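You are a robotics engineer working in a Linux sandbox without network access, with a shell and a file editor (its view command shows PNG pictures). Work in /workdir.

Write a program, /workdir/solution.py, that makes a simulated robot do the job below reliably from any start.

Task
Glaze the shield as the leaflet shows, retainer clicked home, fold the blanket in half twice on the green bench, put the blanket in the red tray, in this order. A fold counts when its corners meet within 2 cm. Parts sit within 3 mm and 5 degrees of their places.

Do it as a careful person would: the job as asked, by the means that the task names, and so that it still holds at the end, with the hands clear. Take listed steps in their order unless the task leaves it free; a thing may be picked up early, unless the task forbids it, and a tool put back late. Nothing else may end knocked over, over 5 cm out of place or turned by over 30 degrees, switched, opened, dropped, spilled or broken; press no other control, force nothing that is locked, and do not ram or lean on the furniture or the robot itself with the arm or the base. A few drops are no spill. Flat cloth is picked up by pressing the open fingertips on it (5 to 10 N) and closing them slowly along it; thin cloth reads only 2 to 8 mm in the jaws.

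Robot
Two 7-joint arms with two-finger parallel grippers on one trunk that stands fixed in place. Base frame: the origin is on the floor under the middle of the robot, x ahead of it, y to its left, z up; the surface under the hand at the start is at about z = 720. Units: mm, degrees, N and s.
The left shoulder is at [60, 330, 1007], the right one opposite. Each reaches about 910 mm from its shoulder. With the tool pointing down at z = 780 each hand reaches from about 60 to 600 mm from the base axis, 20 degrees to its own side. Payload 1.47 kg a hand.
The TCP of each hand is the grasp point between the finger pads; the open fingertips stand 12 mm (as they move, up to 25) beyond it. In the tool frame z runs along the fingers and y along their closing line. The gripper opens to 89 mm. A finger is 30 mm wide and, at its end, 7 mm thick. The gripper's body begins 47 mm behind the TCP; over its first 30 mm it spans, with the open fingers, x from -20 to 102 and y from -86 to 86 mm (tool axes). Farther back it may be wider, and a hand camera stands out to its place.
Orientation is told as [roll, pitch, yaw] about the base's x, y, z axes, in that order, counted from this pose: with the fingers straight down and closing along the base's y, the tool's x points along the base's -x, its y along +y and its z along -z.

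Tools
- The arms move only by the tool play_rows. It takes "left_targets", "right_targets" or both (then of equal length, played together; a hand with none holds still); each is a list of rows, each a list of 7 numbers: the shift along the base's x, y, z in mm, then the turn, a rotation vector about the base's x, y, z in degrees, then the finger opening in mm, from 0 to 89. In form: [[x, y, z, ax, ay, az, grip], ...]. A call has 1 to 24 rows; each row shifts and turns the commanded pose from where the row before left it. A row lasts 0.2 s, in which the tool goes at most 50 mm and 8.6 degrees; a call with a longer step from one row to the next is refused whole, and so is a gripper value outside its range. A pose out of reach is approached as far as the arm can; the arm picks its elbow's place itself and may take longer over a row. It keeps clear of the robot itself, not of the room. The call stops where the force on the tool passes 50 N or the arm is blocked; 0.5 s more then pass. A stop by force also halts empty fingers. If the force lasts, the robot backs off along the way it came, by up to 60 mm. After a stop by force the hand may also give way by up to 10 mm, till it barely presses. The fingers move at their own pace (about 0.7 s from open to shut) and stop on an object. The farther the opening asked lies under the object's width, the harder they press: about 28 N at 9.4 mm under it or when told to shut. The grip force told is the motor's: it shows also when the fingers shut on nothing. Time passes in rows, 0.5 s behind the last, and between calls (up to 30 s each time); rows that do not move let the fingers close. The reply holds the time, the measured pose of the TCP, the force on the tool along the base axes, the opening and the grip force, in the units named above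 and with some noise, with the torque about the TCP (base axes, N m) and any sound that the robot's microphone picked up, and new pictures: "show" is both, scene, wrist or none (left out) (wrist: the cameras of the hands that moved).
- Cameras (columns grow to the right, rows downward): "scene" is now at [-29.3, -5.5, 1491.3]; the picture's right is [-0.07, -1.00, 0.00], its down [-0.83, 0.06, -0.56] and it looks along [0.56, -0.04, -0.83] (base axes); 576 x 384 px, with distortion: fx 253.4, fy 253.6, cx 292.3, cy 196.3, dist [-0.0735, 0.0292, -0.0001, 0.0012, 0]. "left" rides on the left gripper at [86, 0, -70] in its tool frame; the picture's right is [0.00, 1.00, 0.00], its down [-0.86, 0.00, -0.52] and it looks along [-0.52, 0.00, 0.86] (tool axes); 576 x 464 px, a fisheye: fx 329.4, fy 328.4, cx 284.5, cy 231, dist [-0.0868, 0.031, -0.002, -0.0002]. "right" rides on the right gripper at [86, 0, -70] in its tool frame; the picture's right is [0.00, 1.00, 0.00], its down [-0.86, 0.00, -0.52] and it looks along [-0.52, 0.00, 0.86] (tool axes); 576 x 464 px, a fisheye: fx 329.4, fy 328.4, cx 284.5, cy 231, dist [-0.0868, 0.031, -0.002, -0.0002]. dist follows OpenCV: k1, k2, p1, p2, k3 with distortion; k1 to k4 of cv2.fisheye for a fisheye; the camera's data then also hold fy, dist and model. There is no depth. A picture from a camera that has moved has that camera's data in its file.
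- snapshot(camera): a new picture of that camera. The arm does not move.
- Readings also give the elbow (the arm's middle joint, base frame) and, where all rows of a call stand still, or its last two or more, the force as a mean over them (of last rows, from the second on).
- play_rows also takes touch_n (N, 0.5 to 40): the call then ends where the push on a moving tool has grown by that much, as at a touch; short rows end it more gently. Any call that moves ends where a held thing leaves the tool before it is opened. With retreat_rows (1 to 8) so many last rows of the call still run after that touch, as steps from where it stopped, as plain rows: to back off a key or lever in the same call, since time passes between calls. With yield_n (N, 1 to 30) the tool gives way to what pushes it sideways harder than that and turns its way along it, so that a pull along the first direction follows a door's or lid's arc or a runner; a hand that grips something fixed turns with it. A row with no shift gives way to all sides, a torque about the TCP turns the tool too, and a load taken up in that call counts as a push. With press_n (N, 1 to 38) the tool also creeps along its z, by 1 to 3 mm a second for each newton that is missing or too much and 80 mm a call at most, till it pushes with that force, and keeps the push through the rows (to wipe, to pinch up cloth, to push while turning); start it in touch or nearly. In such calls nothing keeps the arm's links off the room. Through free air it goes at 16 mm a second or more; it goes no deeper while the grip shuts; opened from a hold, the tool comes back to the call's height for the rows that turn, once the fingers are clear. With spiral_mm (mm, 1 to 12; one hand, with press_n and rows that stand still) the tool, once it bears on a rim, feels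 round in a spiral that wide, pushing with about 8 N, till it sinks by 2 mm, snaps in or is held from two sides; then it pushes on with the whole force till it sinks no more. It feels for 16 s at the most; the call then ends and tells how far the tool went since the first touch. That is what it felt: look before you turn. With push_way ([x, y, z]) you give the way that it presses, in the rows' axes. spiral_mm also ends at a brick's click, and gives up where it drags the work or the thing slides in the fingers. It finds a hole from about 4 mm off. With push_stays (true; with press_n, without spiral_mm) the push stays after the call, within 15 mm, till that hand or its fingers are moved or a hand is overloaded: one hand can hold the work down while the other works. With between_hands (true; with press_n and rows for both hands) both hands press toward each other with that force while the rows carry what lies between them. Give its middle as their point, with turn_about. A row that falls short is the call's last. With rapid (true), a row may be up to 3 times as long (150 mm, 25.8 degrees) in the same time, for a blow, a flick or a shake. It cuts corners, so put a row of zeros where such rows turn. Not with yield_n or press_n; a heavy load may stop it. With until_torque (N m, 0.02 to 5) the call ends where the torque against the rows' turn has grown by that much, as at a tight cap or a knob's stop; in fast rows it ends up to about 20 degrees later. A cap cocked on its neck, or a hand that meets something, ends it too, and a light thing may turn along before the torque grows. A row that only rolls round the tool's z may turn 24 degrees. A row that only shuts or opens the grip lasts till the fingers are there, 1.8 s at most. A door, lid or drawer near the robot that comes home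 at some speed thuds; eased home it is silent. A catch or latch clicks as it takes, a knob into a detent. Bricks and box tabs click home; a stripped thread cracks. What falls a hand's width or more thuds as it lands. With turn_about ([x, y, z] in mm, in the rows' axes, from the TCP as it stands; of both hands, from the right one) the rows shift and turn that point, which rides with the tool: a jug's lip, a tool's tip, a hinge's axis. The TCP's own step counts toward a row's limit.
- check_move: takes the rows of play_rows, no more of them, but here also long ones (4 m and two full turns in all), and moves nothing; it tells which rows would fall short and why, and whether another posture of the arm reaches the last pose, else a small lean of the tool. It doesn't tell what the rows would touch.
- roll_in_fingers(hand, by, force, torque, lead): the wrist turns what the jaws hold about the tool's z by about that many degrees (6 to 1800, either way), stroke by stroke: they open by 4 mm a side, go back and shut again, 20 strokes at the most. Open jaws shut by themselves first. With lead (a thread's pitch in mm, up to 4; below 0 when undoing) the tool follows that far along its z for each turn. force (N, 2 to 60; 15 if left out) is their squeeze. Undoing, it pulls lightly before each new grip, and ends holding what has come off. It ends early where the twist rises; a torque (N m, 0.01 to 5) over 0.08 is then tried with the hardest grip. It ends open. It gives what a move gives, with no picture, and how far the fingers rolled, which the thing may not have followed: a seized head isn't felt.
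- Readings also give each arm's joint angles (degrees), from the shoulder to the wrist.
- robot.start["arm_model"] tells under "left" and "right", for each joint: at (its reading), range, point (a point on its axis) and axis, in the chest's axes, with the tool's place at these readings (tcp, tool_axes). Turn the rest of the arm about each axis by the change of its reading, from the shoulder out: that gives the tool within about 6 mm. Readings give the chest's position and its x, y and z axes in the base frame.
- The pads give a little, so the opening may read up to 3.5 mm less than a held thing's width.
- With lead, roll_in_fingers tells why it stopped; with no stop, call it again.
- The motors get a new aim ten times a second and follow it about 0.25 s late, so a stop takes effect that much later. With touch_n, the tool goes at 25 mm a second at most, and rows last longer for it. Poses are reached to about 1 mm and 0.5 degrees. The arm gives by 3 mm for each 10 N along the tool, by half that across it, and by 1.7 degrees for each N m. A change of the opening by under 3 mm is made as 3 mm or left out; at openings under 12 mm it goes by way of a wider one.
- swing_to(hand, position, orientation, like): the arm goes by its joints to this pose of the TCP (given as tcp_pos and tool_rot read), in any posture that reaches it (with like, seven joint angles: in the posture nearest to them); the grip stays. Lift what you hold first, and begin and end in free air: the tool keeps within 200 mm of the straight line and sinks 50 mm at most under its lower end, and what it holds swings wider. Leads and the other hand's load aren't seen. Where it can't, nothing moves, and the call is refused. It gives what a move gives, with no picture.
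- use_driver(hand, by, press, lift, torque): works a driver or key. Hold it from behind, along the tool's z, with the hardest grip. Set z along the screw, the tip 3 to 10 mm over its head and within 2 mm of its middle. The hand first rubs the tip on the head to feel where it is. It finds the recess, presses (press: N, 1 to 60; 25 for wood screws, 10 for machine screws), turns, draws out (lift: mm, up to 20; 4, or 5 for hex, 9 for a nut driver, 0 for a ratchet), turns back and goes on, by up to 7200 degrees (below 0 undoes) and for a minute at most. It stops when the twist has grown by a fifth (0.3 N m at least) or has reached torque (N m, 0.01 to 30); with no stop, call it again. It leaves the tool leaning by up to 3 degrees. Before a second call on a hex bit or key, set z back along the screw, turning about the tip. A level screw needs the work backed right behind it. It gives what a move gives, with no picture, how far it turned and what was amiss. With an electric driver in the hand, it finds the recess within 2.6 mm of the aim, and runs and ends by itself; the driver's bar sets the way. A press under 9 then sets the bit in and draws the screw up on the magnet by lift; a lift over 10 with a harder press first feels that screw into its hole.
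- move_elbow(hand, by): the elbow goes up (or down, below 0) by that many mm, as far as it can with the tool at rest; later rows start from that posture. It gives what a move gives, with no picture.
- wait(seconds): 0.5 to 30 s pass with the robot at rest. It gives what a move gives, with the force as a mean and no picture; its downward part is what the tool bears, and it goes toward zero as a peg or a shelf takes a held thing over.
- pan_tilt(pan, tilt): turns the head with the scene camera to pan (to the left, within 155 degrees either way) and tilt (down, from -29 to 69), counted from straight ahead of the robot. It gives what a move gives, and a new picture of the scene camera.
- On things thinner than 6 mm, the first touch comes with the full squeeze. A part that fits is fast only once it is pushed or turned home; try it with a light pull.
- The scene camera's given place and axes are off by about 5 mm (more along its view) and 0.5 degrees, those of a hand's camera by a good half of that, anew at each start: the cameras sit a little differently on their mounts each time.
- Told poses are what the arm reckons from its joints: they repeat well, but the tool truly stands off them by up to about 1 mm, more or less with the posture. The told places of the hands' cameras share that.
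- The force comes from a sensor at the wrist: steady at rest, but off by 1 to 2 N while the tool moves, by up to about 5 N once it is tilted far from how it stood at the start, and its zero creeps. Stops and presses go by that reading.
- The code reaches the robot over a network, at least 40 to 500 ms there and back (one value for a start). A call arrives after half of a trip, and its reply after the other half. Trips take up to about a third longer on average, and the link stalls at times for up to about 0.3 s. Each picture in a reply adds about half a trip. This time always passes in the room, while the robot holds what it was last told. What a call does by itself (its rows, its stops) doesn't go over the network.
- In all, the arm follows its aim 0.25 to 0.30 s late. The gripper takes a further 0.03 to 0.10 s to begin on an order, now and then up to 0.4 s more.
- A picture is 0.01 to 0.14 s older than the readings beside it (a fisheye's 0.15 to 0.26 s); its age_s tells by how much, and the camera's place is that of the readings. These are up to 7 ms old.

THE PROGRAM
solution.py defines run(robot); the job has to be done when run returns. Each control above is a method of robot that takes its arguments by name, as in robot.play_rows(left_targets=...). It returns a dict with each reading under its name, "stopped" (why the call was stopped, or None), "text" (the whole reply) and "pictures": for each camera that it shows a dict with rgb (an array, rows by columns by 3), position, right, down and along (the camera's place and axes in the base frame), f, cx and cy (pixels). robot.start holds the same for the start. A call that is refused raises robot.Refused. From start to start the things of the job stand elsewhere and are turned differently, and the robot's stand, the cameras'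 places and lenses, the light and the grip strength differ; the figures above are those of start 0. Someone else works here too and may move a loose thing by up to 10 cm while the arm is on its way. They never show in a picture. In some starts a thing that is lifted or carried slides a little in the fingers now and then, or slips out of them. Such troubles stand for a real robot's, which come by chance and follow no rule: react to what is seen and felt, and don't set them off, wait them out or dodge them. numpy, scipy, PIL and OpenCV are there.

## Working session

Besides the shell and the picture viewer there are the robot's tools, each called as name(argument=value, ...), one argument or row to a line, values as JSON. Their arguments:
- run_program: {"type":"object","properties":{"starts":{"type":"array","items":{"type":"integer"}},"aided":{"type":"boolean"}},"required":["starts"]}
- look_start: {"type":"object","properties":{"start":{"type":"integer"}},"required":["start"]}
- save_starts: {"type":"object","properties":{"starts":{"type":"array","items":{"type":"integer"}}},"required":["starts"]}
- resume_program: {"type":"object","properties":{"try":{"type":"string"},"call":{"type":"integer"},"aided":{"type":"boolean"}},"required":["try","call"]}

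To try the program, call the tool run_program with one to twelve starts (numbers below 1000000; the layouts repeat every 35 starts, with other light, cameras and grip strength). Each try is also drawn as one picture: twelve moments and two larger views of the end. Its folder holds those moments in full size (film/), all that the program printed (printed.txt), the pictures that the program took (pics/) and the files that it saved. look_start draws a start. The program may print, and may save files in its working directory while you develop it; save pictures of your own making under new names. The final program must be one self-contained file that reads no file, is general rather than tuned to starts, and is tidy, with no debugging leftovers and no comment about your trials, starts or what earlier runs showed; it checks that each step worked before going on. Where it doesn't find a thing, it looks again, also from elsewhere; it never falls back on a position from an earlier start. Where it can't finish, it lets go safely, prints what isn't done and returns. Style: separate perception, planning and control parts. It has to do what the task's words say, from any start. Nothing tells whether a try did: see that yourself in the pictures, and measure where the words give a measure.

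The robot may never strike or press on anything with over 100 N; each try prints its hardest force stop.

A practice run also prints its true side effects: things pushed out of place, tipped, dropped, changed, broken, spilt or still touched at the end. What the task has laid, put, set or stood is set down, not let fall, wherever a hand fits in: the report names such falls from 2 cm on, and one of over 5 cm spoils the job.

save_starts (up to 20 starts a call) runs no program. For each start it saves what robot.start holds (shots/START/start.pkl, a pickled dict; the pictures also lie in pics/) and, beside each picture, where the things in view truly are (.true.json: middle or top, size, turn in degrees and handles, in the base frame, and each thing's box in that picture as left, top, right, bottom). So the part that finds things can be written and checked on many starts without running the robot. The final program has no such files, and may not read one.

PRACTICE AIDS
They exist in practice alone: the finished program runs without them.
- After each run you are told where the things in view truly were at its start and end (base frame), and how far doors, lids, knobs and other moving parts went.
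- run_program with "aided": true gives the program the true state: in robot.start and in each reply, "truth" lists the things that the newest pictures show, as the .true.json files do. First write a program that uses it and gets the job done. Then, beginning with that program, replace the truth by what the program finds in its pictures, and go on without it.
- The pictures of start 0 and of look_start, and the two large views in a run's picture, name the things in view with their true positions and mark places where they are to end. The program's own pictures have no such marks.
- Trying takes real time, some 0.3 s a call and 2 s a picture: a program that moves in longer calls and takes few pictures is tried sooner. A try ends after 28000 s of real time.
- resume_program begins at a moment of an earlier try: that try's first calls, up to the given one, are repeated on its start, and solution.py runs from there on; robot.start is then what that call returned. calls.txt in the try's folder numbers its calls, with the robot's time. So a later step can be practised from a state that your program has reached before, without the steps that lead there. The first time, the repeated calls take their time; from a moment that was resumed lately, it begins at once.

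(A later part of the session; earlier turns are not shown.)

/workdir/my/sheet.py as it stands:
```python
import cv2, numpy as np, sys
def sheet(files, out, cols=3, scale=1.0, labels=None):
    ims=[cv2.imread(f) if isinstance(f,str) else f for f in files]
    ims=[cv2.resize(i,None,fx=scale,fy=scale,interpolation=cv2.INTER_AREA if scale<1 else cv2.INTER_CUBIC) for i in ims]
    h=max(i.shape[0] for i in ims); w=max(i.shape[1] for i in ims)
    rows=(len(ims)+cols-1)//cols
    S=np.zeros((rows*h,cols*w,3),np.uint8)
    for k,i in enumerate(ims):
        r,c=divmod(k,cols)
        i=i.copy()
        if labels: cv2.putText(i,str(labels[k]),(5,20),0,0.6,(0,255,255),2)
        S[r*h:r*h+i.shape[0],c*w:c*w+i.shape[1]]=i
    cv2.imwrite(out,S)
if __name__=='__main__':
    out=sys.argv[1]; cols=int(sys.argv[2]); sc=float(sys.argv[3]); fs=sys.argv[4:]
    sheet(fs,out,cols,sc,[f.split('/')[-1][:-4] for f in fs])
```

run_program(
  starts=[0,1,2,3,4,6,8,100,101,103,104,105],
  aided=true,
)

```text
start 0: the program ran to its end; ended at 158 s after 58 calls; force stops 0; side effects: none; picture: runs/010_start0/film.png
truly, at the start (base frame, mm): cover lens middle [377.0, 225.0, 733.0], turned -5.0 degrees; cover lens middle [385.0, 390.0, 733.0], turned 0.0 degrees; filter lens middle [394.0, 313.0, 733.0], turned -3.0 degrees; lens retainer middle [421.0, 121.0, 726.0], turned 42.0 degrees; blanket middle [597.0, -117.0, 742.0], its own corners [[621.0, -40.0, 721.0], [708.0, -153.0, 722.0], [467.0, -163.0, 721.0], [516.0, -3.0, 721.0]], 23% lying open; green bench top [645.0, -20.0, 720.0], turned -90.0 degrees; blanket tray top [560.0, -410.0, 724.0], turned -90.0 degrees; red tray middle [560.0, -410.0, 737.0], turned -90.0 degrees; hand shield middle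 [656.0, 315.0, 744.0], turned -90.0 degrees
truly, at the end (base frame, mm): cover lens middle [377.0, 225.0, 733.0], turned -5.0 degrees; cover lens middle [385.0, 390.0, 733.0], turned 0.0 degrees; filter lens middle [394.0, 313.0, 733.0], turned -3.0 degrees; lens retainer middle [433.0, 119.0, 726.0], turned 41.0 degrees; blanket middle [488.0, 2.0, 725.0], its own corners [[298.0, 66.0, 721.0], [291.0, -151.0, 721.0], [619.0, -177.0, 723.0], [663.0, 132.0, 741.0]], 66% lying open; green bench top [645.0, -20.0, 720.0], turned -90.0 degrees; blanket tray top [560.0, -410.0, 724.0], turned -90.0 degrees; hand shield middle [656.0, 315.0, 744.0], turned -90.0 degrees

start 1: the program ran to its end; ended at 150 s after 58 calls; force stops 0; side effects: none; picture: runs/010_start1/film.png
truly, at the start (base frame, mm): cover lens middle [433.0, 214.0, 733.0], turned 7.0 degrees; cover lens middle [437.0, 389.0, 733.0], turned -3.0 degrees; filter lens middle [435.0, 305.0, 733.0], turned 0.0 degrees; lens retainer middle [488.0, 111.0, 726.0], turned -4.0 degrees; blanket middle [554.0, -92.0, 741.0], its own corners [[569.0, -10.0, 721.0], [670.0, -113.0, 721.0], [469.0, -205.0, 721.0], [435.0, -8.0, 722.0]], 27% lying open; green bench top [695.0, -20.0, 720.0], turned -90.0 degrees; blanket tray top [610.0, -410.0, 724.0], turned -90.0 degrees; hand shield middle [706.0, 315.0, 744.0], turned -90.0 degrees
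truly, at the end (base frame, mm): cover lens middle [433.0, 214.0, 733.0], turned 7.0 degrees; cover lens middle [437.0, 389.0, 733.0], turned -3.0 degrees; filter lens middle [435.0, 305.0, 733.0], turned 0.0 degrees; lens retainer middle [426.0, 505.0, 726.0], turned 0.0 degrees; blanket middle [635.0, 3.0, 726.0], its own corners [[503.0, 45.0, 726.0], [584.0, 177.0, 729.0], [449.0, -77.0, 721.0], [707.0, -203.0, 721.0]], 49% lying open; green bench top [695.0, -20.0, 720.0], turned -90.0 degrees; blanket tray top [610.0, -410.0, 724.0], turned -90.0 degrees; hand shield middle [706.0, 315.0, 744.0], turned -90.0 degrees

start 2: the program ran to its end; ended at 132 s after 60 calls; force stops 0; side effects: none; picture: runs/010_start2/film.png
truly, at the start (base frame, mm): cover lens middle [441.0, 328.0, 733.0], turned 0.0 degrees; cover lens middle [437.0, 484.0, 733.0], turned -4.0 degrees; filter lens middle [443.0, 403.0, 733.0], turned 4.0 degrees; lens retainer middle [491.0, 211.0, 726.0], turned 3.0 degrees; blanket middle [612.0, -17.0, 739.0], its own corners [[651.0, 53.0, 721.0], [747.0, -46.0, 721.0], [519.0, -109.0, 721.0], [543.0, 121.0, 722.0]], 33% lying open; green bench top [695.0, 80.0, 720.0], turned -90.0 degrees; blanket tray top [610.0, -310.0, 724.0], turned -90.0 degrees; hand shield middle [706.0, 415.0, 744.0], turned -90.0 degrees
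truly, at the end (base frame, mm): cover lens middle [441.0, 328.0, 733.0], turned 0.0 degrees; cover lens middle [437.0, 484.0, 733.0], turned -4.0 degrees; filter lens middle [443.0, 403.0, 733.0], turned 4.0 degrees; lens retainer middle [425.0, 605.0, 726.0], turned 0.0 degrees; blanket middle [587.0, 104.0, 742.0], its own corners [[514.0, 140.0, 721.0], [630.0, 83.0, 721.0], [535.0, 60.0, 748.0], [616.0, 204.0, 729.0]], 18% lying open; green bench top [695.0, 80.0, 720.0], turned -90.0 degrees; blanket tray top [610.0, -310.0, 724.0], turned -90.0 degrees; red tray middle [610.0, -310.0, 737.0], turned -90.0 degrees; leaflet middle [869.0, -281.0, 853.0], turned -92.0 degrees

start 3: the program ran to its end; ended at 164 s after 73 calls; force stops 0; side effects: none; picture: runs/010_start3/film.png
truly, at the start (base frame, mm): cover lens middle [397.0, 322.0, 733.0], turned 0.0 degrees; cover lens middle [378.0, 491.0, 733.0], turned -3.0 degrees; filter lens middle [385.0, 405.0, 733.0], turned 0.0 degrees; lens retainer middle [469.0, 208.0, 726.0], turned -16.0 degrees; blanket middle [582.0, -11.0, 739.0], its own corners [[601.0, 52.0, 721.0], [700.0, -44.0, 724.0], [485.0, -77.0, 721.0], [461.0, 114.0, 721.0]], 32% lying open; green bench top [645.0, 80.0, 720.0], turned -90.0 degrees; blanket tray top [560.0, -310.0, 724.0], turned -90.0 degrees; hand shield middle [656.0, 415.0, 744.0], turned -90.0 degrees; red tray middle [560.0, -310.0, 737.0], turned -90.0 degrees
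truly, at the end (base frame, mm): cover lens middle [397.0, 322.0, 733.0], turned 0.0 degrees; cover lens middle [378.0, 491.0, 733.0], turned -3.0 degrees; filter lens middle [385.0, 405.0, 733.0], turned 0.0 degrees; lens retainer middle [378.0, 199.0, 726.0], turned 2.0 degrees; blanket middle [597.0, 10.0, 729.0], its own corners [[598.0, 212.0, 730.0], [618.0, -123.0, 766.0], [621.0, -58.0, 740.0], [430.0, -4.0, 732.0]], 37% lying open; green bench top [645.0, 80.0, 720.0], turned -90.0 degrees; blanket tray top [560.0, -310.0, 724.0], turned -90.0 degrees; red tray middle [560.0, -310.0, 737.0], turned -90.0 degrees

start 4: the program ran to its end; ended at 142 s after 59 calls; force stops 0; side effects: none; picture: runs/010_start4/film.png
truly, at the start (base frame, mm): cover lens middle [387.0, 315.0, 733.0], turned 0.0 degrees; cover lens middle [385.0, 490.0, 733.0], turned 0.0 degrees; filter lens middle [380.0, 410.0, 733.0], turned 6.0 degrees; lens retainer middle [453.0, 227.0, 726.0], turned -166.0 degrees; blanket middle [548.0, -16.0, 741.0], its own corners [[566.0, 42.0, 721.0], [659.0, -49.0, 726.0], [458.0, -101.0, 721.0], [420.0, 114.0, 722.0]], 33% lying open; green bench top [645.0, 80.0, 720.0], turned -90.0 degrees; blanket tray top [560.0, -310.0, 724.0], turned -90.0 degrees; red tray middle [560.0, -310.0, 737.0], turned -90.0 degrees; hand shield middle [656.0, 415.0, 744.0], turned -90.0 degrees
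truly, at the end (base frame, mm): cover lens middle [387.0, 315.0, 733.0], turned 0.0 degrees; cover lens middle [385.0, 490.0, 733.0], turned 0.0 degrees; filter lens middle [380.0, 410.0, 733.0], turned 6.0 degrees; lens retainer middle [374.0, 606.0, 726.0], turned -180.0 degrees; blanket middle [612.0, 31.0, 731.0], its own corners [[528.0, -8.0, 721.0], [650.0, -131.0, 740.0], [438.0, 17.0, 721.0], [600.0, 270.0, 721.0]], 39% lying open; green bench top [645.0, 80.0, 720.0], turned -90.0 degrees; blanket tray top [560.0, -310.0, 724.0], turned -90.0 degrees; red tray middle [560.0, -310.0, 737.0], turned -90.0 degrees

start 6: the program ran to its end; ended at 151 s after 62 calls; force stops 0; side effects: none; picture: runs/010_start6/film.png
truly, at the start (base frame, mm): cover lens middle [385.0, 270.0, 733.0], turned 0.0 degrees; cover lens middle [376.0, 446.0, 733.0], turned 9.0 degrees; filter lens middle [389.0, 351.0, 733.0], turned 7.0 degrees; lens retainer middle [341.0, -7.0, 726.0], turned 102.0 degrees; blanket middle [607.0, -4.0, 742.0], its own corners [[641.0, 69.0, 721.0], [724.0, -49.0, 721.0], [550.0, -108.0, 721.0], [536.0, 102.0, 721.0]], 24% lying open; blanket tray top [560.0, -360.0, 724.0], turned -90.0 degrees; hand shield middle [656.0, 365.0, 744.0], turned -90.0 degrees; red tray middle [560.0, -360.0, 737.0], turned -90.0 degrees
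truly, at the end (base frame, mm): cover lens middle [385.0, 270.0, 733.0], turned 0.0 degrees; cover lens middle [376.0, 446.0, 733.0], turned 9.0 degrees; filter lens middle [389.0, 351.0, 733.0], turned 7.0 degrees; lens retainer middle [376.0, 555.0, 726.0], turned 180.0 degrees; blanket middle [532.0, 119.0, 737.0], its own corners [[580.0, 75.0, 742.0], [521.0, 64.0, 721.0], [421.0, -28.0, 721.0], [579.0, 49.0, 721.0]], 22% lying open; green bench top [645.0, 30.0, 720.0], turned -90.0 degrees; blanket tray top [560.0, -360.0, 724.0], turned -90.0 degrees; red tray middle [560.0, -360.0, 737.0], turned -90.0 degrees

start 8: the program ran to its end; ended at 125 s after 58 calls; force stops 0; side effects: none; picture: runs/010_start8/film.png
truly, at the start (base frame, mm): cover lens middle [485.0, 270.0, 733.0], turned 0.0 degrees; cover lens middle [488.0, 443.0, 733.0], turned 0.0 degrees; filter lens middle [488.0, 348.0, 733.0], turned 3.0 degrees; lens retainer middle [495.0, 165.0, 726.0], turned 4.0 degrees; blanket middle [649.0, -25.0, 738.0], its own corners [[675.0, 23.0, 721.0], [769.0, -68.0, 725.0], [571.0, -74.0, 721.0], [516.0, 112.0, 721.0]], 34% lying open; green bench top [745.0, 30.0, 720.0], turned -90.0 degrees; blanket tray top [660.0, -360.0, 724.0], turned -90.0 degrees; hand shield middle [756.0, 365.0, 744.0], turned -90.0 degrees
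truly, at the end (base frame, mm): cover lens middle [485.0, 270.0, 733.0], turned 0.0 degrees; cover lens middle [488.0, 443.0, 733.0], turned 0.0 degrees; filter lens middle [488.0, 348.0, 733.0], turned 3.0 degrees; lens retainer middle [476.0, 555.0, 726.0], turned 0.0 degrees; blanket middle [724.0, -23.0, 728.0], its own corners [[552.0, 3.0, 721.0], [788.0, -138.0, 751.0], [603.0, -115.0, 721.0], [734.0, 229.0, 721.0]], 39% lying open; green bench top [745.0, 30.0, 720.0], turned -90.0 degrees; blanket tray top [660.0, -360.0, 724.0], turned -90.0 degrees; red tray middle [660.0, -360.0, 737.0], turned -90.0 degrees

start 100: the program ran to its end; ended at 268 s after 97 calls; force stops 0; side effects: hs retainer is still touched; picture: runs/010_start100/film.png
truly, at the start (base frame, mm): cover lens middle [477.0, 372.0, 733.0], turned -8.0 degrees; cover lens middle [475.0, 545.0, 733.0], turned -8.0 degrees; filter lens middle [488.0, 457.0, 733.0], turned 2.0 degrees; lens retainer middle [610.0, 255.0, 726.0], turned -18.0 degrees; blanket middle [681.0, 56.0, 743.0], its own corners [[725.0, 141.0, 721.0], [799.0, 22.0, 727.0], [599.0, -29.0, 721.0], [586.0, 132.0, 721.0]], 23% lying open; green bench top [745.0, 130.0, 720.0], turned -90.0 degrees; blanket tray top [660.0, -260.0, 724.0], turned -90.0 degrees; red tray middle [660.0, -260.0, 737.0], turned -90.0 degrees; hand shield middle [756.0, 465.0, 744.0], turned -90.0 degrees
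truly, at the end (base frame, mm): cover lens middle [652.0, 480.0, 786.0], turned -90.0 degrees; filter lens middle [653.0, 480.0, 784.0], turned -90.0 degrees; lens retainer middle [653.0, 479.0, 795.0], turned -90.0 degrees; blanket middle [681.0, 56.0, 743.0], its own corners [[725.0, 141.0, 721.0], [799.0, 22.0, 727.0], [599.0, -29.0, 721.0], [586.0, 132.0, 721.0]], 23% lying open; green bench top [745.0, 130.0, 720.0], turned -90.0 degrees; blanket tray top [660.0, -260.0, 724.0], turned -90.0 degrees; hand shield middle [752.0, 479.0, 791.0], turned -90.0 degrees

start 101: the program ran to its end; ended at 277 s after 98 calls; force stops 0; side effects: hs retainer is still touched; picture: runs/010_start101/film.png
truly, at the start (base frame, mm): cover lens middle [445.0, 365.0, 733.0], turned 1.0 degrees; cover lens middle [435.0, 540.0, 733.0], turned 0.0 degrees; filter lens middle [439.0, 454.0, 733.0], turned -10.0 degrees; lens retainer middle [522.0, 269.0, 726.0], turned 92.0 degrees; blanket middle [574.0, 51.0, 739.0], its own corners [[589.0, 113.0, 721.0], [695.0, 24.0, 723.0], [476.0, -26.0, 721.0], [426.0, 134.0, 722.0]], 30% lying open; green bench top [695.0, 130.0, 720.0], turned -90.0 degrees; blanket tray top [610.0, -260.0, 724.0], turned -90.0 degrees
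truly, at the end (base frame, mm): cover lens middle [606.0, 481.0, 787.0], turned -90.0 degrees; filter lens middle [606.0, 481.0, 785.0], turned -90.0 degrees; lens retainer middle [606.0, 481.0, 795.0], turned 90.0 degrees; blanket middle [574.0, 51.0, 739.0], its own corners [[589.0, 113.0, 721.0], [695.0, 24.0, 723.0], [476.0, -26.0, 721.0], [426.0, 134.0, 722.0]], 30% lying open; green bench top [695.0, 130.0, 720.0], turned -90.0 degrees; blanket tray top [610.0, -260.0, 724.0], turned -90.0 degrees; hand shield middle [705.0, 480.0, 792.0], turned -90.0 degrees

start 103: the program ran to its end; ended at 274 s after 157 calls; force stops 0; side effects: none; picture: runs/010_start103/film.png
truly, at the start (base frame, mm): cover lens middle [488.0, 364.0, 733.0], turned 2.0 degrees; cover lens middle [481.0, 535.0, 733.0], turned 8.0 degrees; filter lens middle [489.0, 456.0, 733.0], turned 7.0 degrees; lens retainer middle [489.0, 259.0, 726.0], turned -162.0 degrees; blanket middle [715.0, 65.0, 742.0], its own corners [[725.0, 153.0, 721.0], [833.0, 63.0, 725.0], [626.0, -41.0, 721.0], [615.0, 133.0, 721.0]], 25% lying open; green bench top [745.0, 130.0, 720.0], turned -90.0 degrees; blanket tray top [660.0, -260.0, 724.0], turned -90.0 degrees; hand shield middle [756.0, 465.0, 744.0], turned -90.0 degrees
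truly, at the end (base frame, mm): cover lens middle [566.0, 304.0, 729.0], turned -59.0 degrees; cover lens middle [481.0, 535.0, 733.0], turned 8.0 degrees; filter lens middle [489.0, 456.0, 733.0], turned 7.0 degrees; lens retainer middle [508.0, 260.0, 726.0], turned -158.0 degrees; blanket middle [715.0, 65.0, 742.0], its own corners [[725.0, 153.0, 721.0], [833.0, 63.0, 725.0], [626.0, -41.0, 721.0], [615.0, 133.0, 721.0]], 25% lying open; green bench top [745.0, 130.0, 720.0], turned -90.0 degrees; blanket tray top [660.0, -260.0, 724.0], turned -90.0 degrees; hand shield middle [756.0, 465.0, 744.0], turned -90.0 degrees

start 104: the program ran to its end; ended at 601 s after 218 calls; force stops 2, the hardest at 50 N; side effects: none; picture: runs/010_start104/film.png
truly, at the start (base frame, mm): cover lens middle [381.0, 226.0, 733.0], turned 8.0 degrees; cover lens middle [385.0, 390.0, 733.0], turned 0.0 degrees; filter lens middle [389.0, 305.0, 733.0], turned -6.0 degrees; lens retainer middle [407.0, 139.0, 726.0], turned 14.0 degrees; blanket middle [506.0, -101.0, 742.0], its own corners [[521.0, -4.0, 721.0], [626.0, -101.0, 739.0], [418.0, -212.0, 721.0], [397.0, -22.0, 722.0]], 24% lying open; green bench top [645.0, -20.0, 720.0], turned -90.0 degrees; blanket tray top [560.0, -410.0, 724.0], turned -90.0 degrees; red tray middle [560.0, -410.0, 737.0], turned -90.0 degrees
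truly, at the end (base frame, mm): cover lens middle [520.0, 296.0, 739.0], turned -70.0 degrees; filter lens middle [520.0, 296.0, 736.0], turned -70.0 degrees; lens retainer middle [461.0, 207.0, 734.0], turned -49.0 degrees; blanket middle [506.0, -101.0, 742.0], its own corners [[521.0, -4.0, 721.0], [626.0, -101.0, 739.0], [418.0, -212.0, 721.0], [397.0, -22.0, 722.0]], 24% lying open; green bench top [645.0, -20.0, 720.0], turned -90.0 degrees; blanket tray top [560.0, -410.0, 724.0], turned -90.0 degrees; hand shield middle [613.0, 329.0, 744.0], turned -70.0 degrees; red tray middle [560.0, -410.0, 737.0], turned -90.0 degrees

start 105: the program ran to its end; ended at 416 s after 214 calls; force stops 0; side effects: none; picture: runs/010_start105/film.png
truly, at the start (base frame, mm): cover lens middle [377.0, 225.0, 733.0], turned -5.0 degrees; cover lens middle [385.0, 390.0, 733.0], turned 0.0 degrees; filter lens middle [394.0, 313.0, 733.0], turned -3.0 degrees; lens retainer middle [421.0, 121.0, 726.0], turned 42.0 degrees; blanket middle [597.0, -117.0, 742.0], its own corners [[621.0, -40.0, 721.0], [708.0, -153.0, 722.0], [467.0, -163.0, 721.0], [516.0, -3.0, 721.0]], 23% lying open; green bench top [645.0, -20.0, 720.0], turned -90.0 degrees; blanket tray top [560.0, -410.0, 724.0], turned -90.0 degrees; hand shield middle [656.0, 315.0, 744.0], turned -90.0 degrees
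truly, at the end (base frame, mm): cover lens middle [378.0, 222.0, 733.0], turned -9.0 degrees; cover lens middle [554.0, 313.0, 734.0], turned -90.0 degrees; filter lens middle [390.0, 278.0, 731.0], turned -12.0 degrees; lens retainer middle [421.0, 121.0, 726.0], turned 42.0 degrees; blanket middle [597.0, -117.0, 742.0], its own corners [[621.0, -40.0, 721.0], [708.0, -153.0, 722.0], [467.0, -163.0, 721.0], [516.0, -3.0, 721.0]], 23% lying open; green bench top [645.0, -20.0, 720.0], turned -90.0 degrees; blanket tray top [560.0, -410.0, 724.0], turned -90.0 degrees; hand shield middle [653.0, 314.0, 744.0], turned -90.0 degrees; red tray middle [560.0, -410.0, 737.0], turned -90.0 degrees
```

```bash
cd /workdir/runs; for s in 100 101; do echo == $s; cut -c1-200 010_start$s/log.txt | tail -32; done
```

```text
== 100
RISE retainer 9.51
candidates retainer [(0.36, [655.0, 467.0, 746.0]), (0.4, [629.0, 429.0, 746.0]), (0.4, [627.0, 501.0, 746.0])]
measured retainer (array([634.1, 487.2, 777.7]), 90.2, 1.5) 0.40
measured retainer (array([608.7, 449. , 772.5]), 0.1, 1.0) 0.39
measured retainer (array([604.6, 481.3, 770.4]), 0.4, 1.3) 0.41
candidates retainer [(0.57, [641.0, 463.0, 724.0]), (0.47, [615.0, 487.0, 724.0]), (0.46, [615.0, 439.0, 724.0]), (0.37, [621.0, 525.0, 746.0])]
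measured retainer (array([620.4, 492.8, 751.9]), 90.3, 1.8) 0.41
measured retainer (array([583.6, 467.1, 749.2]), 0.4, 1.2) 0.39
measured retainer (array([583.8, 419.4, 747.6]), 0.1, 1.2) 0.41
candidates retainer []
candidates retainer []
candidates retainer []
candidates retainer []
candidates retainer []
END [('cover ', [653.0, 480.0, 781.0], -90.0, 0), ('cover ', [652.0, 480.0, 786.0], -90.0, 0), ('filter', [653.0, 480.0, 784.0], -90.0, 0), ('lens r', [653.0, 479.0, 795.0], -90.0, 0), ('hand s', [752
CRASH Traceback (most recent call last):
  File "solution.py", line 1486, in run
    try: fn(Spy(robot))
         ~~^^^^^^^^^^^^
  File "solution.py", line 1544, in experiment
    return glazing(robot, H, G)
  File "solution.py", line 1522, in glazing
    try: G.glaze()
         ~~~~~~~^^
  File "solution.py", line 911, in glaze
    floor = self.fit_part(kind, floor)
  File "solution.py", line 917, in fit_part
    part = self.find_part(kind, hint, in_the_way)
  File "solution.py", line 1048, in find_part
    raise Trouble(f"no {kind} was found")
<run_path>.Trouble: no retainer was found

== 101
RISE retainer 9.35
candidates retainer [(0.34, [600.0, 467.0, 746.0]), (0.4, [578.0, 429.0, 746.0]), (0.4, [578.0, 501.0, 746.0])]
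measured retainer (array([576.8, 486.3, 770.6]), 99.9, 2.3) 0.41
measured retainer (array([555.2, 409.9, 770.8]), 0.1, 1.8) 0.42
measured retainer (array([553.8, 520.9, 770.4]), 0.1, 1.0) 0.41
candidates retainer [(0.57, [592.0, 463.0, 724.0]), (0.47, [566.0, 439.0, 724.0]), (0.47, [566.0, 489.0, 724.0]), (0.36, [572.0, 401.0, 746.0])]
measured retainer (array([572.4, 493.8, 747.1]), 90.1, 1.5) 0.39
measured retainer (array([533.3, 419.8, 747.2]), 0.1, 0.6) 0.42
measured retainer (array([533.9, 470.1, 748.5]), 0.1, 0.6) 0.41
candidates retainer []
candidates retainer []
candidates retainer []
candidates retainer []
candidates retainer []
END [('cover ', [607.0, 481.0, 782.0], -90.0, 0), ('cover ', [606.0, 481.0, 787.0], -90.0, 1), ('filter', [607.0, 481.0, 784.0], -90.0, 1), ('lens r', [606.0, 480.0, 795.0], 90.0, 0), ('hand s', [705.
CRASH Traceback (most recent call last):
  File "solution.py", line 1486, in run
    try: fn(Spy(robot))
         ~~^^^^^^^^^^^^
  File "solution.py", line 1544, in experiment
    return glazing(robot, H, G)
  File "solution.py", line 1522, in glazing
    try: G.glaze()
         ~~~~~~~^^
  File "solution.py", line 911, in glaze
    floor = self.fit_part(kind, floor)
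  File "solution.py", line 917, in fit_part
    part = self.find_part(kind, hint, in_the_way)
  File "solution.py", line 1048, in find_part
    raise Trouble(f"no {kind} was found")
<run_path>.Trouble: no retainer was found
```

```bash
cd /workdir/runs; for s in 100 101; do echo == $s; cut -c1-180 010_start$s/log.txt | head -52 | grep -v "^candidates\|^ATTEMPT"; done; grep -n -A14 "press_n': 35" 010_start100/calls.log | cut -c1-220 | head -40
```

```text
== 100
S [756. 465.]
pocket [655.1 462.8 741.1] 90.21 1.00
calibrated [656.2 466.  744. ] 90.07 [-0.4  3.1 -0.2  0.3  0.3 -0.1] 1.00
felt [ -0.    0.7 -11.1] 39.60 [0.  0.  0.7]
fingers -0.19
measured cover (array([477.2, 372.8, 733.8]), 172.4, 0.6) 1.00
grip 0 False 0.74 50.00 [0.  0.1 0.1] [-0.1 -0.1  0.8]
carry [-1.1  0.2 20.9] [ 0.2  0.5 -0.2] 0.91 over 0.74 pocket [ 0. -0.  0.] 90.03 1.00
inserted stopped in row 24 (left hand): the force on the tool changed gap 1.07 [-0.8  1.8 -9.9] [-0.2  0.3  0.8]
felt [-0.5  1.  -8.9] 40.00 [-0.1  0.1  0.4]
RISE cover 2.14
measured filter (array([487.8, 457.9, 734.6]), 2.3, 0.2) 0.94
grip 0 False -0.34 50.00 [-0.2  0.1  0.5] [ 0.2  0.4 -0.1]
carry [-1.3  0.2 20.3] [-0.2 -0.5  0.3] 0.98 over 0.86 pocket [ 0.6 -0.1  0. ] 90.05 1.00
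inserted stopped in row 24 (left hand): the force on the tool changed gap -0.19 [-0.4  0.3 -9.1] [-0.5  0.2  0.7]
felt [ 1.   0.2 -6. ] 40.00 [-0.2  0.   0.5]
RISE filter 2.90
measured cover (array([473.8, 546. , 732.8]), 171.8, 0.6) 0.99
grip 0 False 0.65 50.00 [-0.2  0.1  0.3] [ 0.2 -0.7  0.9]
carry [-0.6  0.2 19.6] [ 0.1 -0.  -0.2] 0.93 over 2.00 pocket [-0.3 -0.1  0. ] 90.33 1.00
inserted stopped in row 22 (left hand): the force on the tool changed gap 1.20 [-1.2  2.  -4.8] [-0.5  0.2  1.4]
felt [ 0.1 -0.7 -4.2] 40.40 [ 0.  -0.3  0.6]
RISE cover 1.84
measured retainer (array([608.9, 256.1, 727.2]), 161.7, 1.0) 0.99
grip 0 False -0.03 50.00 [-0.1  0.3  0.6] [-0.3  0.2  0.2]
carry [ 0.2  0.2 21.8] [-0.2  0.1 -0.2] 1.00 over -5.65 pocket [0.9 0.2 0. ] 90.41 1.00
inserted stopped in row 21 (left hand): the force on the tool changed gap 1.78 [-1.   1.3 -2.3] [1.6 1.5 0.5]
press [-17.4  -1.5  34.5] ['snap']
felt [0.1 0.2 4.3] 50.00 [0.  0.3 0.5]
RISE retainer 9.51
measured retainer (array([634.1, 487.2, 777.7]), 90.2, 1.5) 0.40
measured retainer (array([608.7, 449. , 772.5]), 0.1, 1.0) 0.39
measured retainer (array([604.6, 481.3, 770.4]), 0.4, 1.3) 0.41
measured retainer (array([620.4, 492.8, 751.9]), 90.3, 1.8) 0.41
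measured retainer (array([583.6, 467.1, 749.2]), 0.4, 1.2) 0.39
measured retainer (array([583.8, 419.4, 747.6]), 0.1, 1.2) 0.41
END [('cover ', [653.0, 480.0, 781.0], -90.0, 0), ('cover ', [652.0, 480.0, 786.0], -90.0, 0), ('filter', [653.0, 480.0, 784.0], -90.0, 0), ('lens r', [653.0, 479.0, 795.0], -90.0,
== 101
S [706. 465.]
pocket [606.8 464.1 745.4] 90.00 1.00
calibrated [606.5 465.5 744. ] 89.97 [ 0.7  1.6  1.3 -0.3  0.2  0.1] 1.00
felt [  1.   -0.4 -10.6] 40.30 [-0.1  0.   0.2]
fingers 0.38
measured cover (array([443.9, 364.6, 732.3]), 0.8, 0.4) 0.98
grip 0 False -0.53 50.00 [0.  0.3 0.3] [ 0.1 -0.  -0.2]
carry [-0.4  0.  18.3] [0.3 0.2 0.2] 0.91 over 3.39 pocket [ 0.2 -0.1  0. ] 90.14 1.00
inserted stopped in row 24 (left hand): the force on the tool changed gap 3.19 [-0.7  0.8 -7.8] [0.  0.4 0.6]
felt [ 0.4  0.2 -8.9] 40.30 [0.2 0.  0.6]
RISE cover 2.10
measured filter (array([438.6, 454.4, 734.2]), 170.1, 1.4) 0.98
grip 0 False 1.02 50.00 [-0.8  0.   2.3] [ 0.8 -0.7  1.2]
carry [-1.3  0.  20.7] [ 0.8 -0.4  0.1] 0.95 over 0.78 pocket [ 0.4 -0.4  0. ] 90.48 1.00
inserted stopped in row 24 (left hand): the force on the tool changed gap -0.97 [-0.5 -0.4 -9.9] [ 0.  -0.1  0.7]
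felt [ 0.4  0.6 -6.3] 40.00 [-0.1  0.   0.5]
RISE filter 2.57
measured cover (array([433.9, 540.3, 731.9]), 0.1, 0.5) 0.96
grip 0 False 0.59 50.00 [ 0.2 -0.2  0.3] [-0.1 -0.1  0.9]
carry [ 0.4 -0.1 18.9] [-0.1 -0.  -0.1] 1.00 over 2.73 pocket [-0.3  0.1  0. ] 90.46 1.00
inserted stopped in row 22 (left hand): the force on the tool changed gap 2.51 [-1.1  1.1 -3.8] [-0.1 -0.1  1.1]
felt [ 0.1  0.4 -4.2] 40.00 [-0.3  0.   0.3]
RISE cover 2.10
measured retainer (array([522.1, 269.6, 727.9]), 91.7, 2.0) 1.00
grip 0 False 0.31 50.00 [0.  0.  0.3] [0.3 0.5 0.6]
carry [ 0.5 -0.1 22.3] [ 0.4 -0.2  0.1] 1.00 over -6.01 pocket [0.6 0.2 0. ] 90.69 1.00
inserted stopped in row 21 (left hand): the force on the tool changed gap 1.77 [-0.5  0.8 -2.5] [0.4 0.3 1. ]
press [-15.4  -1.3  33.4] ['snap']
felt [ 0.  -0.2  4.1] 50.00 [ 0.  -0.3  0.2]
RISE retainer 9.35
measured retainer (array([576.8, 486.3, 770.6]), 99.9, 2.3) 0.41
measured retainer (array([555.2, 409.9, 770.8]), 0.1, 1.8) 0.42
measured retainer (array([553.8, 520.9, 770.4]), 0.1, 1.0) 0.41
measured retainer (array([572.4, 493.8, 747.1]), 90.1, 1.5) 0.39
measured retainer (array([533.3, 419.8, 747.2]), 0.1, 0.6) 0.42
measured retainer (array([533.9, 470.1, 748.5]), 0.1, 0.6) 0.41
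END [('cover ', [607.0, 481.0, 782.0], -90.0, 0), ('cover ', [606.0, 481.0, 787.0], -90.0, 1), ('filter', [607.0, 481.0, 784.0], -90.0, 1), ('lens r', [606.0, 480.0, 795.0], 90.0, 
150:#71 play_rows {'press_n': 35} t=165.8 w=389(+12)
151-    l n=14 p[652.9, 463.3, 760.0] r[0.1, -0.2, 90.7] F[-17.4, -1.5, 34.5] w50.0/27.3 q[-24  43  14  92 -13  47 -94]
152-    TEXT heard: snap
153-#72 play_rows {} t=168.2 w=398(+8)
154-    l n=3 p[652.8, 463.3, 759.9] r[0.1, -0.1, 90.7] F[-0.2, 0.0, 0.2] w58.4/0.0 q[-24  42  14  93 -13  46 -94]
155-#73 play_rows {} t=169.2 w=399(+2)
156-    l n=1 p[651.9, 462.4, 761.1] r[0.1, -0.1, 90.7] F[-0.1, 0.1, 0.2] w58.4/0.0 q[-24  42  14  93 -13  46 -94]
157-#74 play_rows {} t=170.1 w=401(+1)
158-    l n=1 p[652.3, 463.4, 771.4] r[0.2, -0.1, 90.2] F[-0.1, 0.2, 0.1] w58.4/0.1 q[-24  41  14  93 -13  48 -95]
159-#75 play_rows {} t=171.2 w=403(+2)
160-    l n=1 p[652.7, 463.4, 771.8] r[0.1, -0.1, 90.2] F[0.4, 0.3, 0.7] w50.0/25.1 q[-24  41  14  93 -13  48 -95]
161-#76 play_rows {'touch_n': 3} t=172.4 w=407(+4)
162-    l n=10 p[652.7, 463.4, 771.8] r[0.1, -0.1, 90.2] F[0.0, 0.3, 0.5] w50.0/24.3 q[-24  41  14  93 -13  48 -95]
163-    STOP stopped in row 2 (left hand): the force on the tool changed by as much as was asked; the commanded pose now lies on the row's line, as far along as the tool got
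164-#77 play_rows {} t=173.7 w=411(+4)
```

```bash
cd /workdir/runs; ls 010_start100; sed -n '69,76p' 010_start100/calls.txt | cut -c1-420; sed -n 143,150p 010_start100/calls.log | cut -c1-250;  grep -A8 "press_n': 35" 010_start101/calls.log | cut -c1-220; grep -A8 "press_n': 3" 009_start2/calls.log | cut -c1-220 | tail -12
```

```text
calls.log
calls.txt
film
film.png
log.txt
pics
printed.txt
solution.py
v
69 157.3 s play_rows
70 162.3 s play_rows
71 165.8 s play_rows
72 168.2 s play_rows
73 169.2 s play_rows
74 170.1 s play_rows
75 171.2 s play_rows
76 172.4 s play_rows
#68 play_rows {'show': 'wrist'} t=155.6 w=360(+10)
    l n=12 p[652.7, 499.3, 802.2] r[0.0, -0.2, 90.6] F[-0.3, 0.1, 0.0] w50.0/27.2 q[-27  40  14  90 -12  52 -98]
#69 play_rows {} t=157.3 w=364(+4)
    l n=4 p[652.8, 463.9, 782.4] r[-4.7, -2.2, 90.5] F[-0.3, 0.1, 0.1] w50.0/26.9 q[-24  37  13  99 -14  40 -93]
#70 play_rows {'touch_n': 6} t=162.3 w=377(+13)
    l n=21 p[652.2, 462.7, 769.8] r[-0.1, 0.0, 90.7] F[1.6, 1.5, 0.5] w50.0/26.6 q[-24  41  14  93 -13  47 -94]
    STOP stopped in row 21 (left hand): the force on the tool changed by as much as was asked; the commanded pose now lies on the row's line, as far along as the tool got
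#71 play_rows {'press_n': 35} t=165.8 w=389(+12)
#72 play_rows {'press_n': 35} t=178.4 w=409(+12)
    l n=14 p[605.6, 463.3, 760.8] r[-0.2, -0.1, 90.8] F[-15.4, -1.3, 33.4] w50.0/26.6 q[-36  37  25 106 -22  42 -88]
    TEXT heard: snap
#73 play_rows {} t=180.8 w=418(+9)
    l n=3 p[605.5, 463.3, 760.6] r[-0.1, 0.0, 90.8] F[-0.5, -0.2, -0.1] w58.3/0.0 q[-36  37  25 106 -22  42 -88]
#74 play_rows {} t=181.9 w=419(+2)
    l n=1 p[604.5, 462.1, 763.8] r[-0.7, 0.4, 90.8] F[-0.3, -0.4, 0.1] w58.3/0.1 q[-37  36  25 107 -21  41 -89]
#75 play_rows {} t=182.9 w=421(+2)
    l n=1 p[604.9, 462.7, 772.1] r[0.2, -0.2, 90.8] F[-0.3, -0.3, -0.1] w58.3/0.1 q[-36  36  25 106 -21  44 -89]
```

```bash
cd /workdir/runs; for s in 103 105; do echo == $s; cut -c1-170 010_start$s/log.txt | head -48 | grep -v "^ATTEMPT"; done
```

```text
== 103
S [756. 465.]
pocket [656.8 464.7 745.6] 89.99 1.00
calibrated [657.1 466.  744. ] 90.54 [-1.1 -0.2  1.4  0.1 -0.4  0.5] 1.00
felt [ 0.1  0.2 -9.2] 39.60 [0.  0.5 0.6]
fingers 1.71
candidates cover [(0.85, [495.0, 362.0, 746.0]), (0.66, [487.0, 528.0, 746.0]), (0.53, [261.0, 272.0, 734.0]), (0.49, [303.0, 256.0, 746.0])]
measured cover (array([488.7, 364.6, 733.8]), 2.9, 1.0) 0.99
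grip 0 False 0.30 49.90 [0.  0.3 0.5] [-0.2 -0.1  0.5]
FORCED cover
candidates cover [(0.81, [555.0, 300.0, 746.0]), (0.46, [515.0, 324.0, 724.0]), (0.4, [387.0, 264.0, 746.0]), (0.47, [365.0, 330.0, 724.0])]
measured cover (array([548.1, 302. , 730.2]), 109.8, 19.1) 0.96
touched early 0 12.97
grip -22 True 0.89 38.90 [-5.4 -1.1 11.7] [ 1.8 -0.8  6.8]
candidates cover [(0.8, [562.0, 302.0, 746.0]), (0.46, [518.0, 324.0, 724.0]), (0.45, [366.0, 330.0, 724.0]), (0.41, [364.0, 238.0, 746.0])]
measured cover (array([555.5, 303.7, 730.6]), 111.5, 18.3) 0.90
touched early 0 12.61
grip -22 True 0.02 39.60 [-2.  -0.7  7.5] [ 1.3 -0.6  6.2]
candidates cover [(0.81, [566.0, 306.0, 746.0]), (0.46, [522.0, 326.0, 724.0]), (0.45, [366.0, 336.0, 724.0]), (0.6, [490.0, 524.0, 746.0])]
measured cover (array([559.9, 304.8, 731. ]), 112.5, 18.7) 0.97
grip -22 False 0.05 37.50 [-5.7 -0.2  7.5] [ 0.5 -1.2  6.8]
candidates cover [(0.81, [570.0, 305.0, 746.0]), (0.46, [526.0, 325.0, 724.0]), (0.45, [366.0, 343.0, 724.0]), (0.61, [490.0, 525.0, 746.0])]
measured cover (array([565.3, 304.5, 731.7]), 119.2, 19.8) 0.93
touched early 0 12.07
touched early -22 11.21
touched early 22 12.22
candidates cover [(0.85, [571.0, 305.0, 746.0]), (0.46, [525.0, 325.0, 724.0]), (0.39, [391.0, 267.0, 746.0]), (0.63, [489.0, 525.0, 746.0])]
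measured cover (array([564.9, 304.7, 730.5]), 119.3, 19.4) 0.91
touched early 22 13.11
touched early 0 12.87
touched early -22 12.63
candidates cover [(0.81, [573.0, 305.0, 746.0]), (0.46, [527.0, 325.0, 724.0]), (0.61, [491.0, 525.0, 746.0]), (0.45, [365.0, 345.0, 724.0])]
measured cover (array([566.5, 304.4, 732.3]), 120.4, 19.8) 0.89
touched early 0 11.43
touched early -22 11.26
touched early 22 11.69
candidates cover [(0.85, [573.0, 304.0, 746.0]), (0.4, [391.0, 266.0, 746.0]), (0.65, [489.0, 524.0, 746.0]), (0.44, [377.0, 338.0, 734.0])]
measured cover (array([566.1, 305. , 731.1]), 120.5, 19.9) 0.92
touched early 0 12.35
touched early -22 12.61
touched early 22 12.49
== 105
S [656. 315.]
pocket [550.5 315.7 742. ] 90.15 1.00
calibrated [556.5 314.9 744. ] 89.92 [-5.8 -0.3 -2.   0.1  0.2 -0.1] 1.00
felt [  0.8   0.6 -10.6] 39.50 [-0.1  0.   0.4]
fingers 0.30
candidates cover [(0.83, [393.0, 385.0, 746.0]), (0.64, [385.0, 223.0, 746.0]), (0.57, [143.0, -111.0, 746.0]), (0.52, [263.0, 195.0, 746.0])]
measured cover (array([384.9, 390.1, 733. ]), -0.1, 0.8) 0.99
grip 0 False 0.11 49.90 [0.1 0.  0.3] [-0.8 -0.4  0.4]
FORCED cover
pocket [556.4 315.1 744.3] 89.93 0.72
felt [0.8 0.6 2.4] 40.00 [0.  0.2 0.6]
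RISE cover 13.35
candidates cover [(0.85, [529.0, 315.0, 746.0]), (0.57, [621.0, 301.0, 746.0]), (0.57, [629.0, 265.0, 724.0])]
measured cover (array([527.4, 315.2, 745. ]), 97.4, 9.8) 0.97
touched early 0 6.70
grip -22 False 1.37 49.70 [-0.1  0.   0.2] [-0.2  0.2  0.1]
carry [-22.8   0.1  16.6] [-9.3  0.8  0.3] 0.75 over 9.06 pocket [-0.1  0.1  0. ] 90.05 1.00
candidates cover [(0.83, [394.0, 391.0, 746.0]), (0.73, [382.0, 233.0, 746.0]), (0.48, [284.0, 413.0, 746.0]), (0.46, [282.0, 327.0, 734.0])]
measured cover (array([386.9, 390.9, 733.8]), -0.6, 1.1) 1.00
grip 0 False -0.57 49.90 [-0.6  0.1  0.3] [-0.2 -0.1 -0.2]
carry [-1.3  0.1 20.1] [0.2 0.5 0. ] 0.91 over 1.61 pocket [-0.2  0.   0. ] 89.86 1.00
inserted stopped in row 19 (left hand): the force on the tool changed gap 10.53 [-0.7  0.6 -0.5] [1.9 0.3 0. ]
carry [-1.4  0.1 20.1] [0.4 0.4 0.1] 0.91 over 1.68 pocket [-1.  -0.7  0. ] 89.98 1.00
inserted stopped in row 24 (left hand): the force on the tool changed gap 1.61 [-1.   1.3 -9.4] [-0.2  0.3  0.9]
felt [ 0.1 -0.5 -8.9] 40.00 [-0.4 -0.1  0.7]
RISE cover 2.05
candidates filter [(0.96, [390.0, 316.0, 724.0])]
measured filter (array([393.2, 312.6, 734.2]), 176.9, 0.3) 0.97
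grip 0 False 1.11 49.90 [-0.2  0.   0.4] [ 0.  -0.9  1.2]
candidates filter [(0.93, [386.0, 278.0, 724.0])]
measured filter (array([389.9, 277.8, 732.9]), 168.0, 15.1) 0.93
touched early 0 7.19
touched early -22 8.72
touched early 22 6.55
candidates filter [(0.94, [388.0, 278.0, 724.0])]
measured filter (array([389.8, 277.9, 733.5]), 167.9, 14.8) 0.93
touched early 0 7.09
touched early -22 8.45
touched early 22 6.25
candidates filter [(0.95, [386.0, 278.0, 724.0])]
measured filter (array([389.7, 277.9, 732.6]), 168.0, 14.4) 0.93
touched early -22 8.63
```

```bash
cd /workdir/runs; cut -c1-170 010_start104/log.txt | grep -v "^ATTEMPT\|^candid" | head -60; ls 010_start103/v | tail -4; ls 010_start105/v | tail -4
```

```text
S [656. 315.]
pocket [558.6 314.4 743.6] 90.13 1.00
calibrated [556.9 314.9 744. ] 90.07 [ 2.1  1.6 -0.9 -0.3  0.1 -0. ] 1.00
felt [  0.7  -0.2 -10.6] 39.40 [ 0.  -0.1  0.6]
fingers 0.29
measured cover (array([385.2, 390. , 733.3]), -0.1, 1.0) 0.99
grip 0 False 0.36 50.00 [ 0.  -0.5  0.5] [0.4 0.2 0.6]
carry [-1.1  0.4 19.9] [-0.9  0.3 -0.1] 0.93 over 2.15 pocket [-0.4 -0.   0. ] 89.98 1.00
inserted stopped in row 24 (left hand): the force on the tool changed gap 2.38 [-1.2  1.7 -8.6] [0.2 0.1 0.7]
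felt [-0.  -0.  -8.8] 40.10 [ 0.1 -0.1  0.4]
RISE cover 2.17
measured filter (array([388.8, 305. , 734.2]), 173.7, 0.0) 0.93
grip 0 False 0.49 50.00 [ 0.  -0.3  2.8] [ 1.  -0.4  0.6]
FORCED filter
pocket [555.5 313.4 744.3] 90.36 0.75
felt [-0.4  0.2  3.1] 40.10 [ 0.2 -0.3  0.8]
RISE filter 11.90
measured filter (array([544. , 327.4, 746.5]), 114.7, 1.4) 0.94
grip 12 False -0.26 50.00 [ 0.3 -0.3  0.3] [ 0.4 -0.7 -0.2]
carry [10.6  0.5 20.1] [-0.1 -0.3 -0.1] 0.95 over 0.98 pocket [-0.1 -0.2  0. ] 90.23 1.00
measured filter (array([389.6, 305.3, 734.4]), 173.8, 0.0) 0.96
grip 0 False 0.29 50.00 [ 0.4 -0.4  0.7] [ 0.2 -0.2  0.4]
carry [-1.   0.4 20.8] [-0.3 -0.3  0. ] 0.98 over 0.41 pocket [0.1 0.3 0. ] 90.23 1.00
inserted stopped in row 24 (left hand): the force on the tool changed gap -0.48 [-1.1  0.9 -9.3] [ 0.2 -0.2  0.3]
felt [-0.2  0.4 -6. ] 40.10 [ 0.  -0.5  0.6]
RISE filter 2.80
measured cover (array([632. , 284.9, 752.8]), 80.6, 33.6) 0.42
measured cover (array([ 120.6, -172.8,  723.3]), 71.8, 13.9) 0.03
measured cover (array([381.6, 226.3, 733.8]), 8.3, 0.2) 0.94
grip 0 False -0.02 50.00 [ 0.2 -0.4  0.3] [0.9 0.4 0.2]
carry [-1.7  0.4 20.1] [-0.2 -0.2 -0.2] 0.93 over 1.62 pocket [ 0.3 -0.6  0. ] 90.61 1.00
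inserted stopped in row 22 (left hand): the force on the tool changed gap 0.26 [-1.6  0.8 -5.8] [-0.2 -0.1  0.9]
felt [ 0.8  0.8 -4. ] 40.10 [-0.2 -0.1  0.6]
RISE cover 2.00
measured retainer (array([406.8, 138.8, 728.1]), 14.6, 1.2) 1.00
grip 0 False -0.29 50.00 [ 0.  -0.2  0.6] [ 0.4  0.2 -0.1]
measured retainer (array([459.8, 230.1, 734.8]), 139.0, 11.2) 0.82
touched early 0 34.96
touched early -22 16.70
touched early 22 34.91
measured retainer (array([459.4, 230.7, 734.9]), 139.1, 10.3) 0.90
touched early 0 15.95
touched early -22 16.51
grip 22 True 7.79 38.10 [-6.3 -2.7  8.5] [-1.4 -1.5  6. ]
measured retainer (array([466.2, 237.2, 730.9]), 131.2, 0.8) 1.00
touched early -22 17.31
grip 22 True 6.93 43.20 [3.  2.6 9.4] [4.1 3.2 1.4]
measured retainer (array([464.1, 233.8, 730.2]), 130.8, 1.6) 0.70
grip 0 True 2.25 55.10 [1.3 0.2 6.8] [3.2 0.2 4.7]
measured retainer (array([464.9, 231.6, 729.9]), 132.1, 0.8) 0.69
touched early 22 10.90
grip 0 True 1.60 55.80 [ 1.1 -0.2  8. ] [ 3.7 -0.4  3.8]
measured retainer (array([466.2, 229.7, 729.9]), 132.7, 0.6) 0.70
grip 0 True 2.16 55.80 [1.1 0.1 7.6] [3.8 0.1 4.1]
measured retainer (array([467.9, 226.9, 730.4]), 134.0, 0.6) 0.69
grip 0 True 5.15 39.10 [5.3 4.7 7. ] [5.2 2.2 9.3]
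measured retainer (array([465.4, 224.5, 730. ]), 130.2, 0.8) 0.69
grip 0 True 1.08 55.80 [1.1 0.9 7. ] [2.6 1.6 3.1]
measured retainer (array([466.9, 222.3, 731.2]), 129.4, 1.5) 0.69
touched early -22 14.90
146_left.json
146_left.png
157_left.json
157_left.png
203_left.json
203_left.png
214_left.json
214_left.png
```

```bash
cd /workdir; ls runs/010_start104/v | tr '\n' ' ' | sed 's/[0-9]*_left.json //g'; python3 my/sheet.py my/a.png 3 0.9 runs/010_start103/v/157_left.png runs/010_start103/v/146_left.png runs/010_start105/v/203_left.png $(ls runs/010_start104/v/*.png | sed -n '33p;40p;55p')
```

```text
003_left.png 004_left.png 005_left.png 006_left.png 007_left.png 008_left.png 013_left.png 014_left.png 015_left.png 020_left.png 029_left.png 030_left.png 031_left.png 039_left.png 044_left.png 045_left.png 046_left.png 051_left.png 057_left.png 058_left.png 059_left.png 064_left.png 073_left.png 074_left.png 075_left.png 076_left.png 077_left.png 078_left.png 079_left.png 084_left.png 093_left.png 094_left.png 095_left.png 100_left.png 101_left.png 102_left.png 103_left.png 114_left.png 115_left.png 116_left.png 128_left.png 129_left.png 130_left.png 138_left.png 139_left.png 140_left.png 146_left.png 147_left.png 148_left.png 157_left.png 158_left.png 159_left.png 165_left.png 166_left.png 167_left.png 173_left.png 174_left.png 175_left.png 181_left.png 182_left.png 183_left.png 191_left.png 192_left.png 193_left.png 204_left.png 205_left.png 206_left.png 218_left.png 
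```

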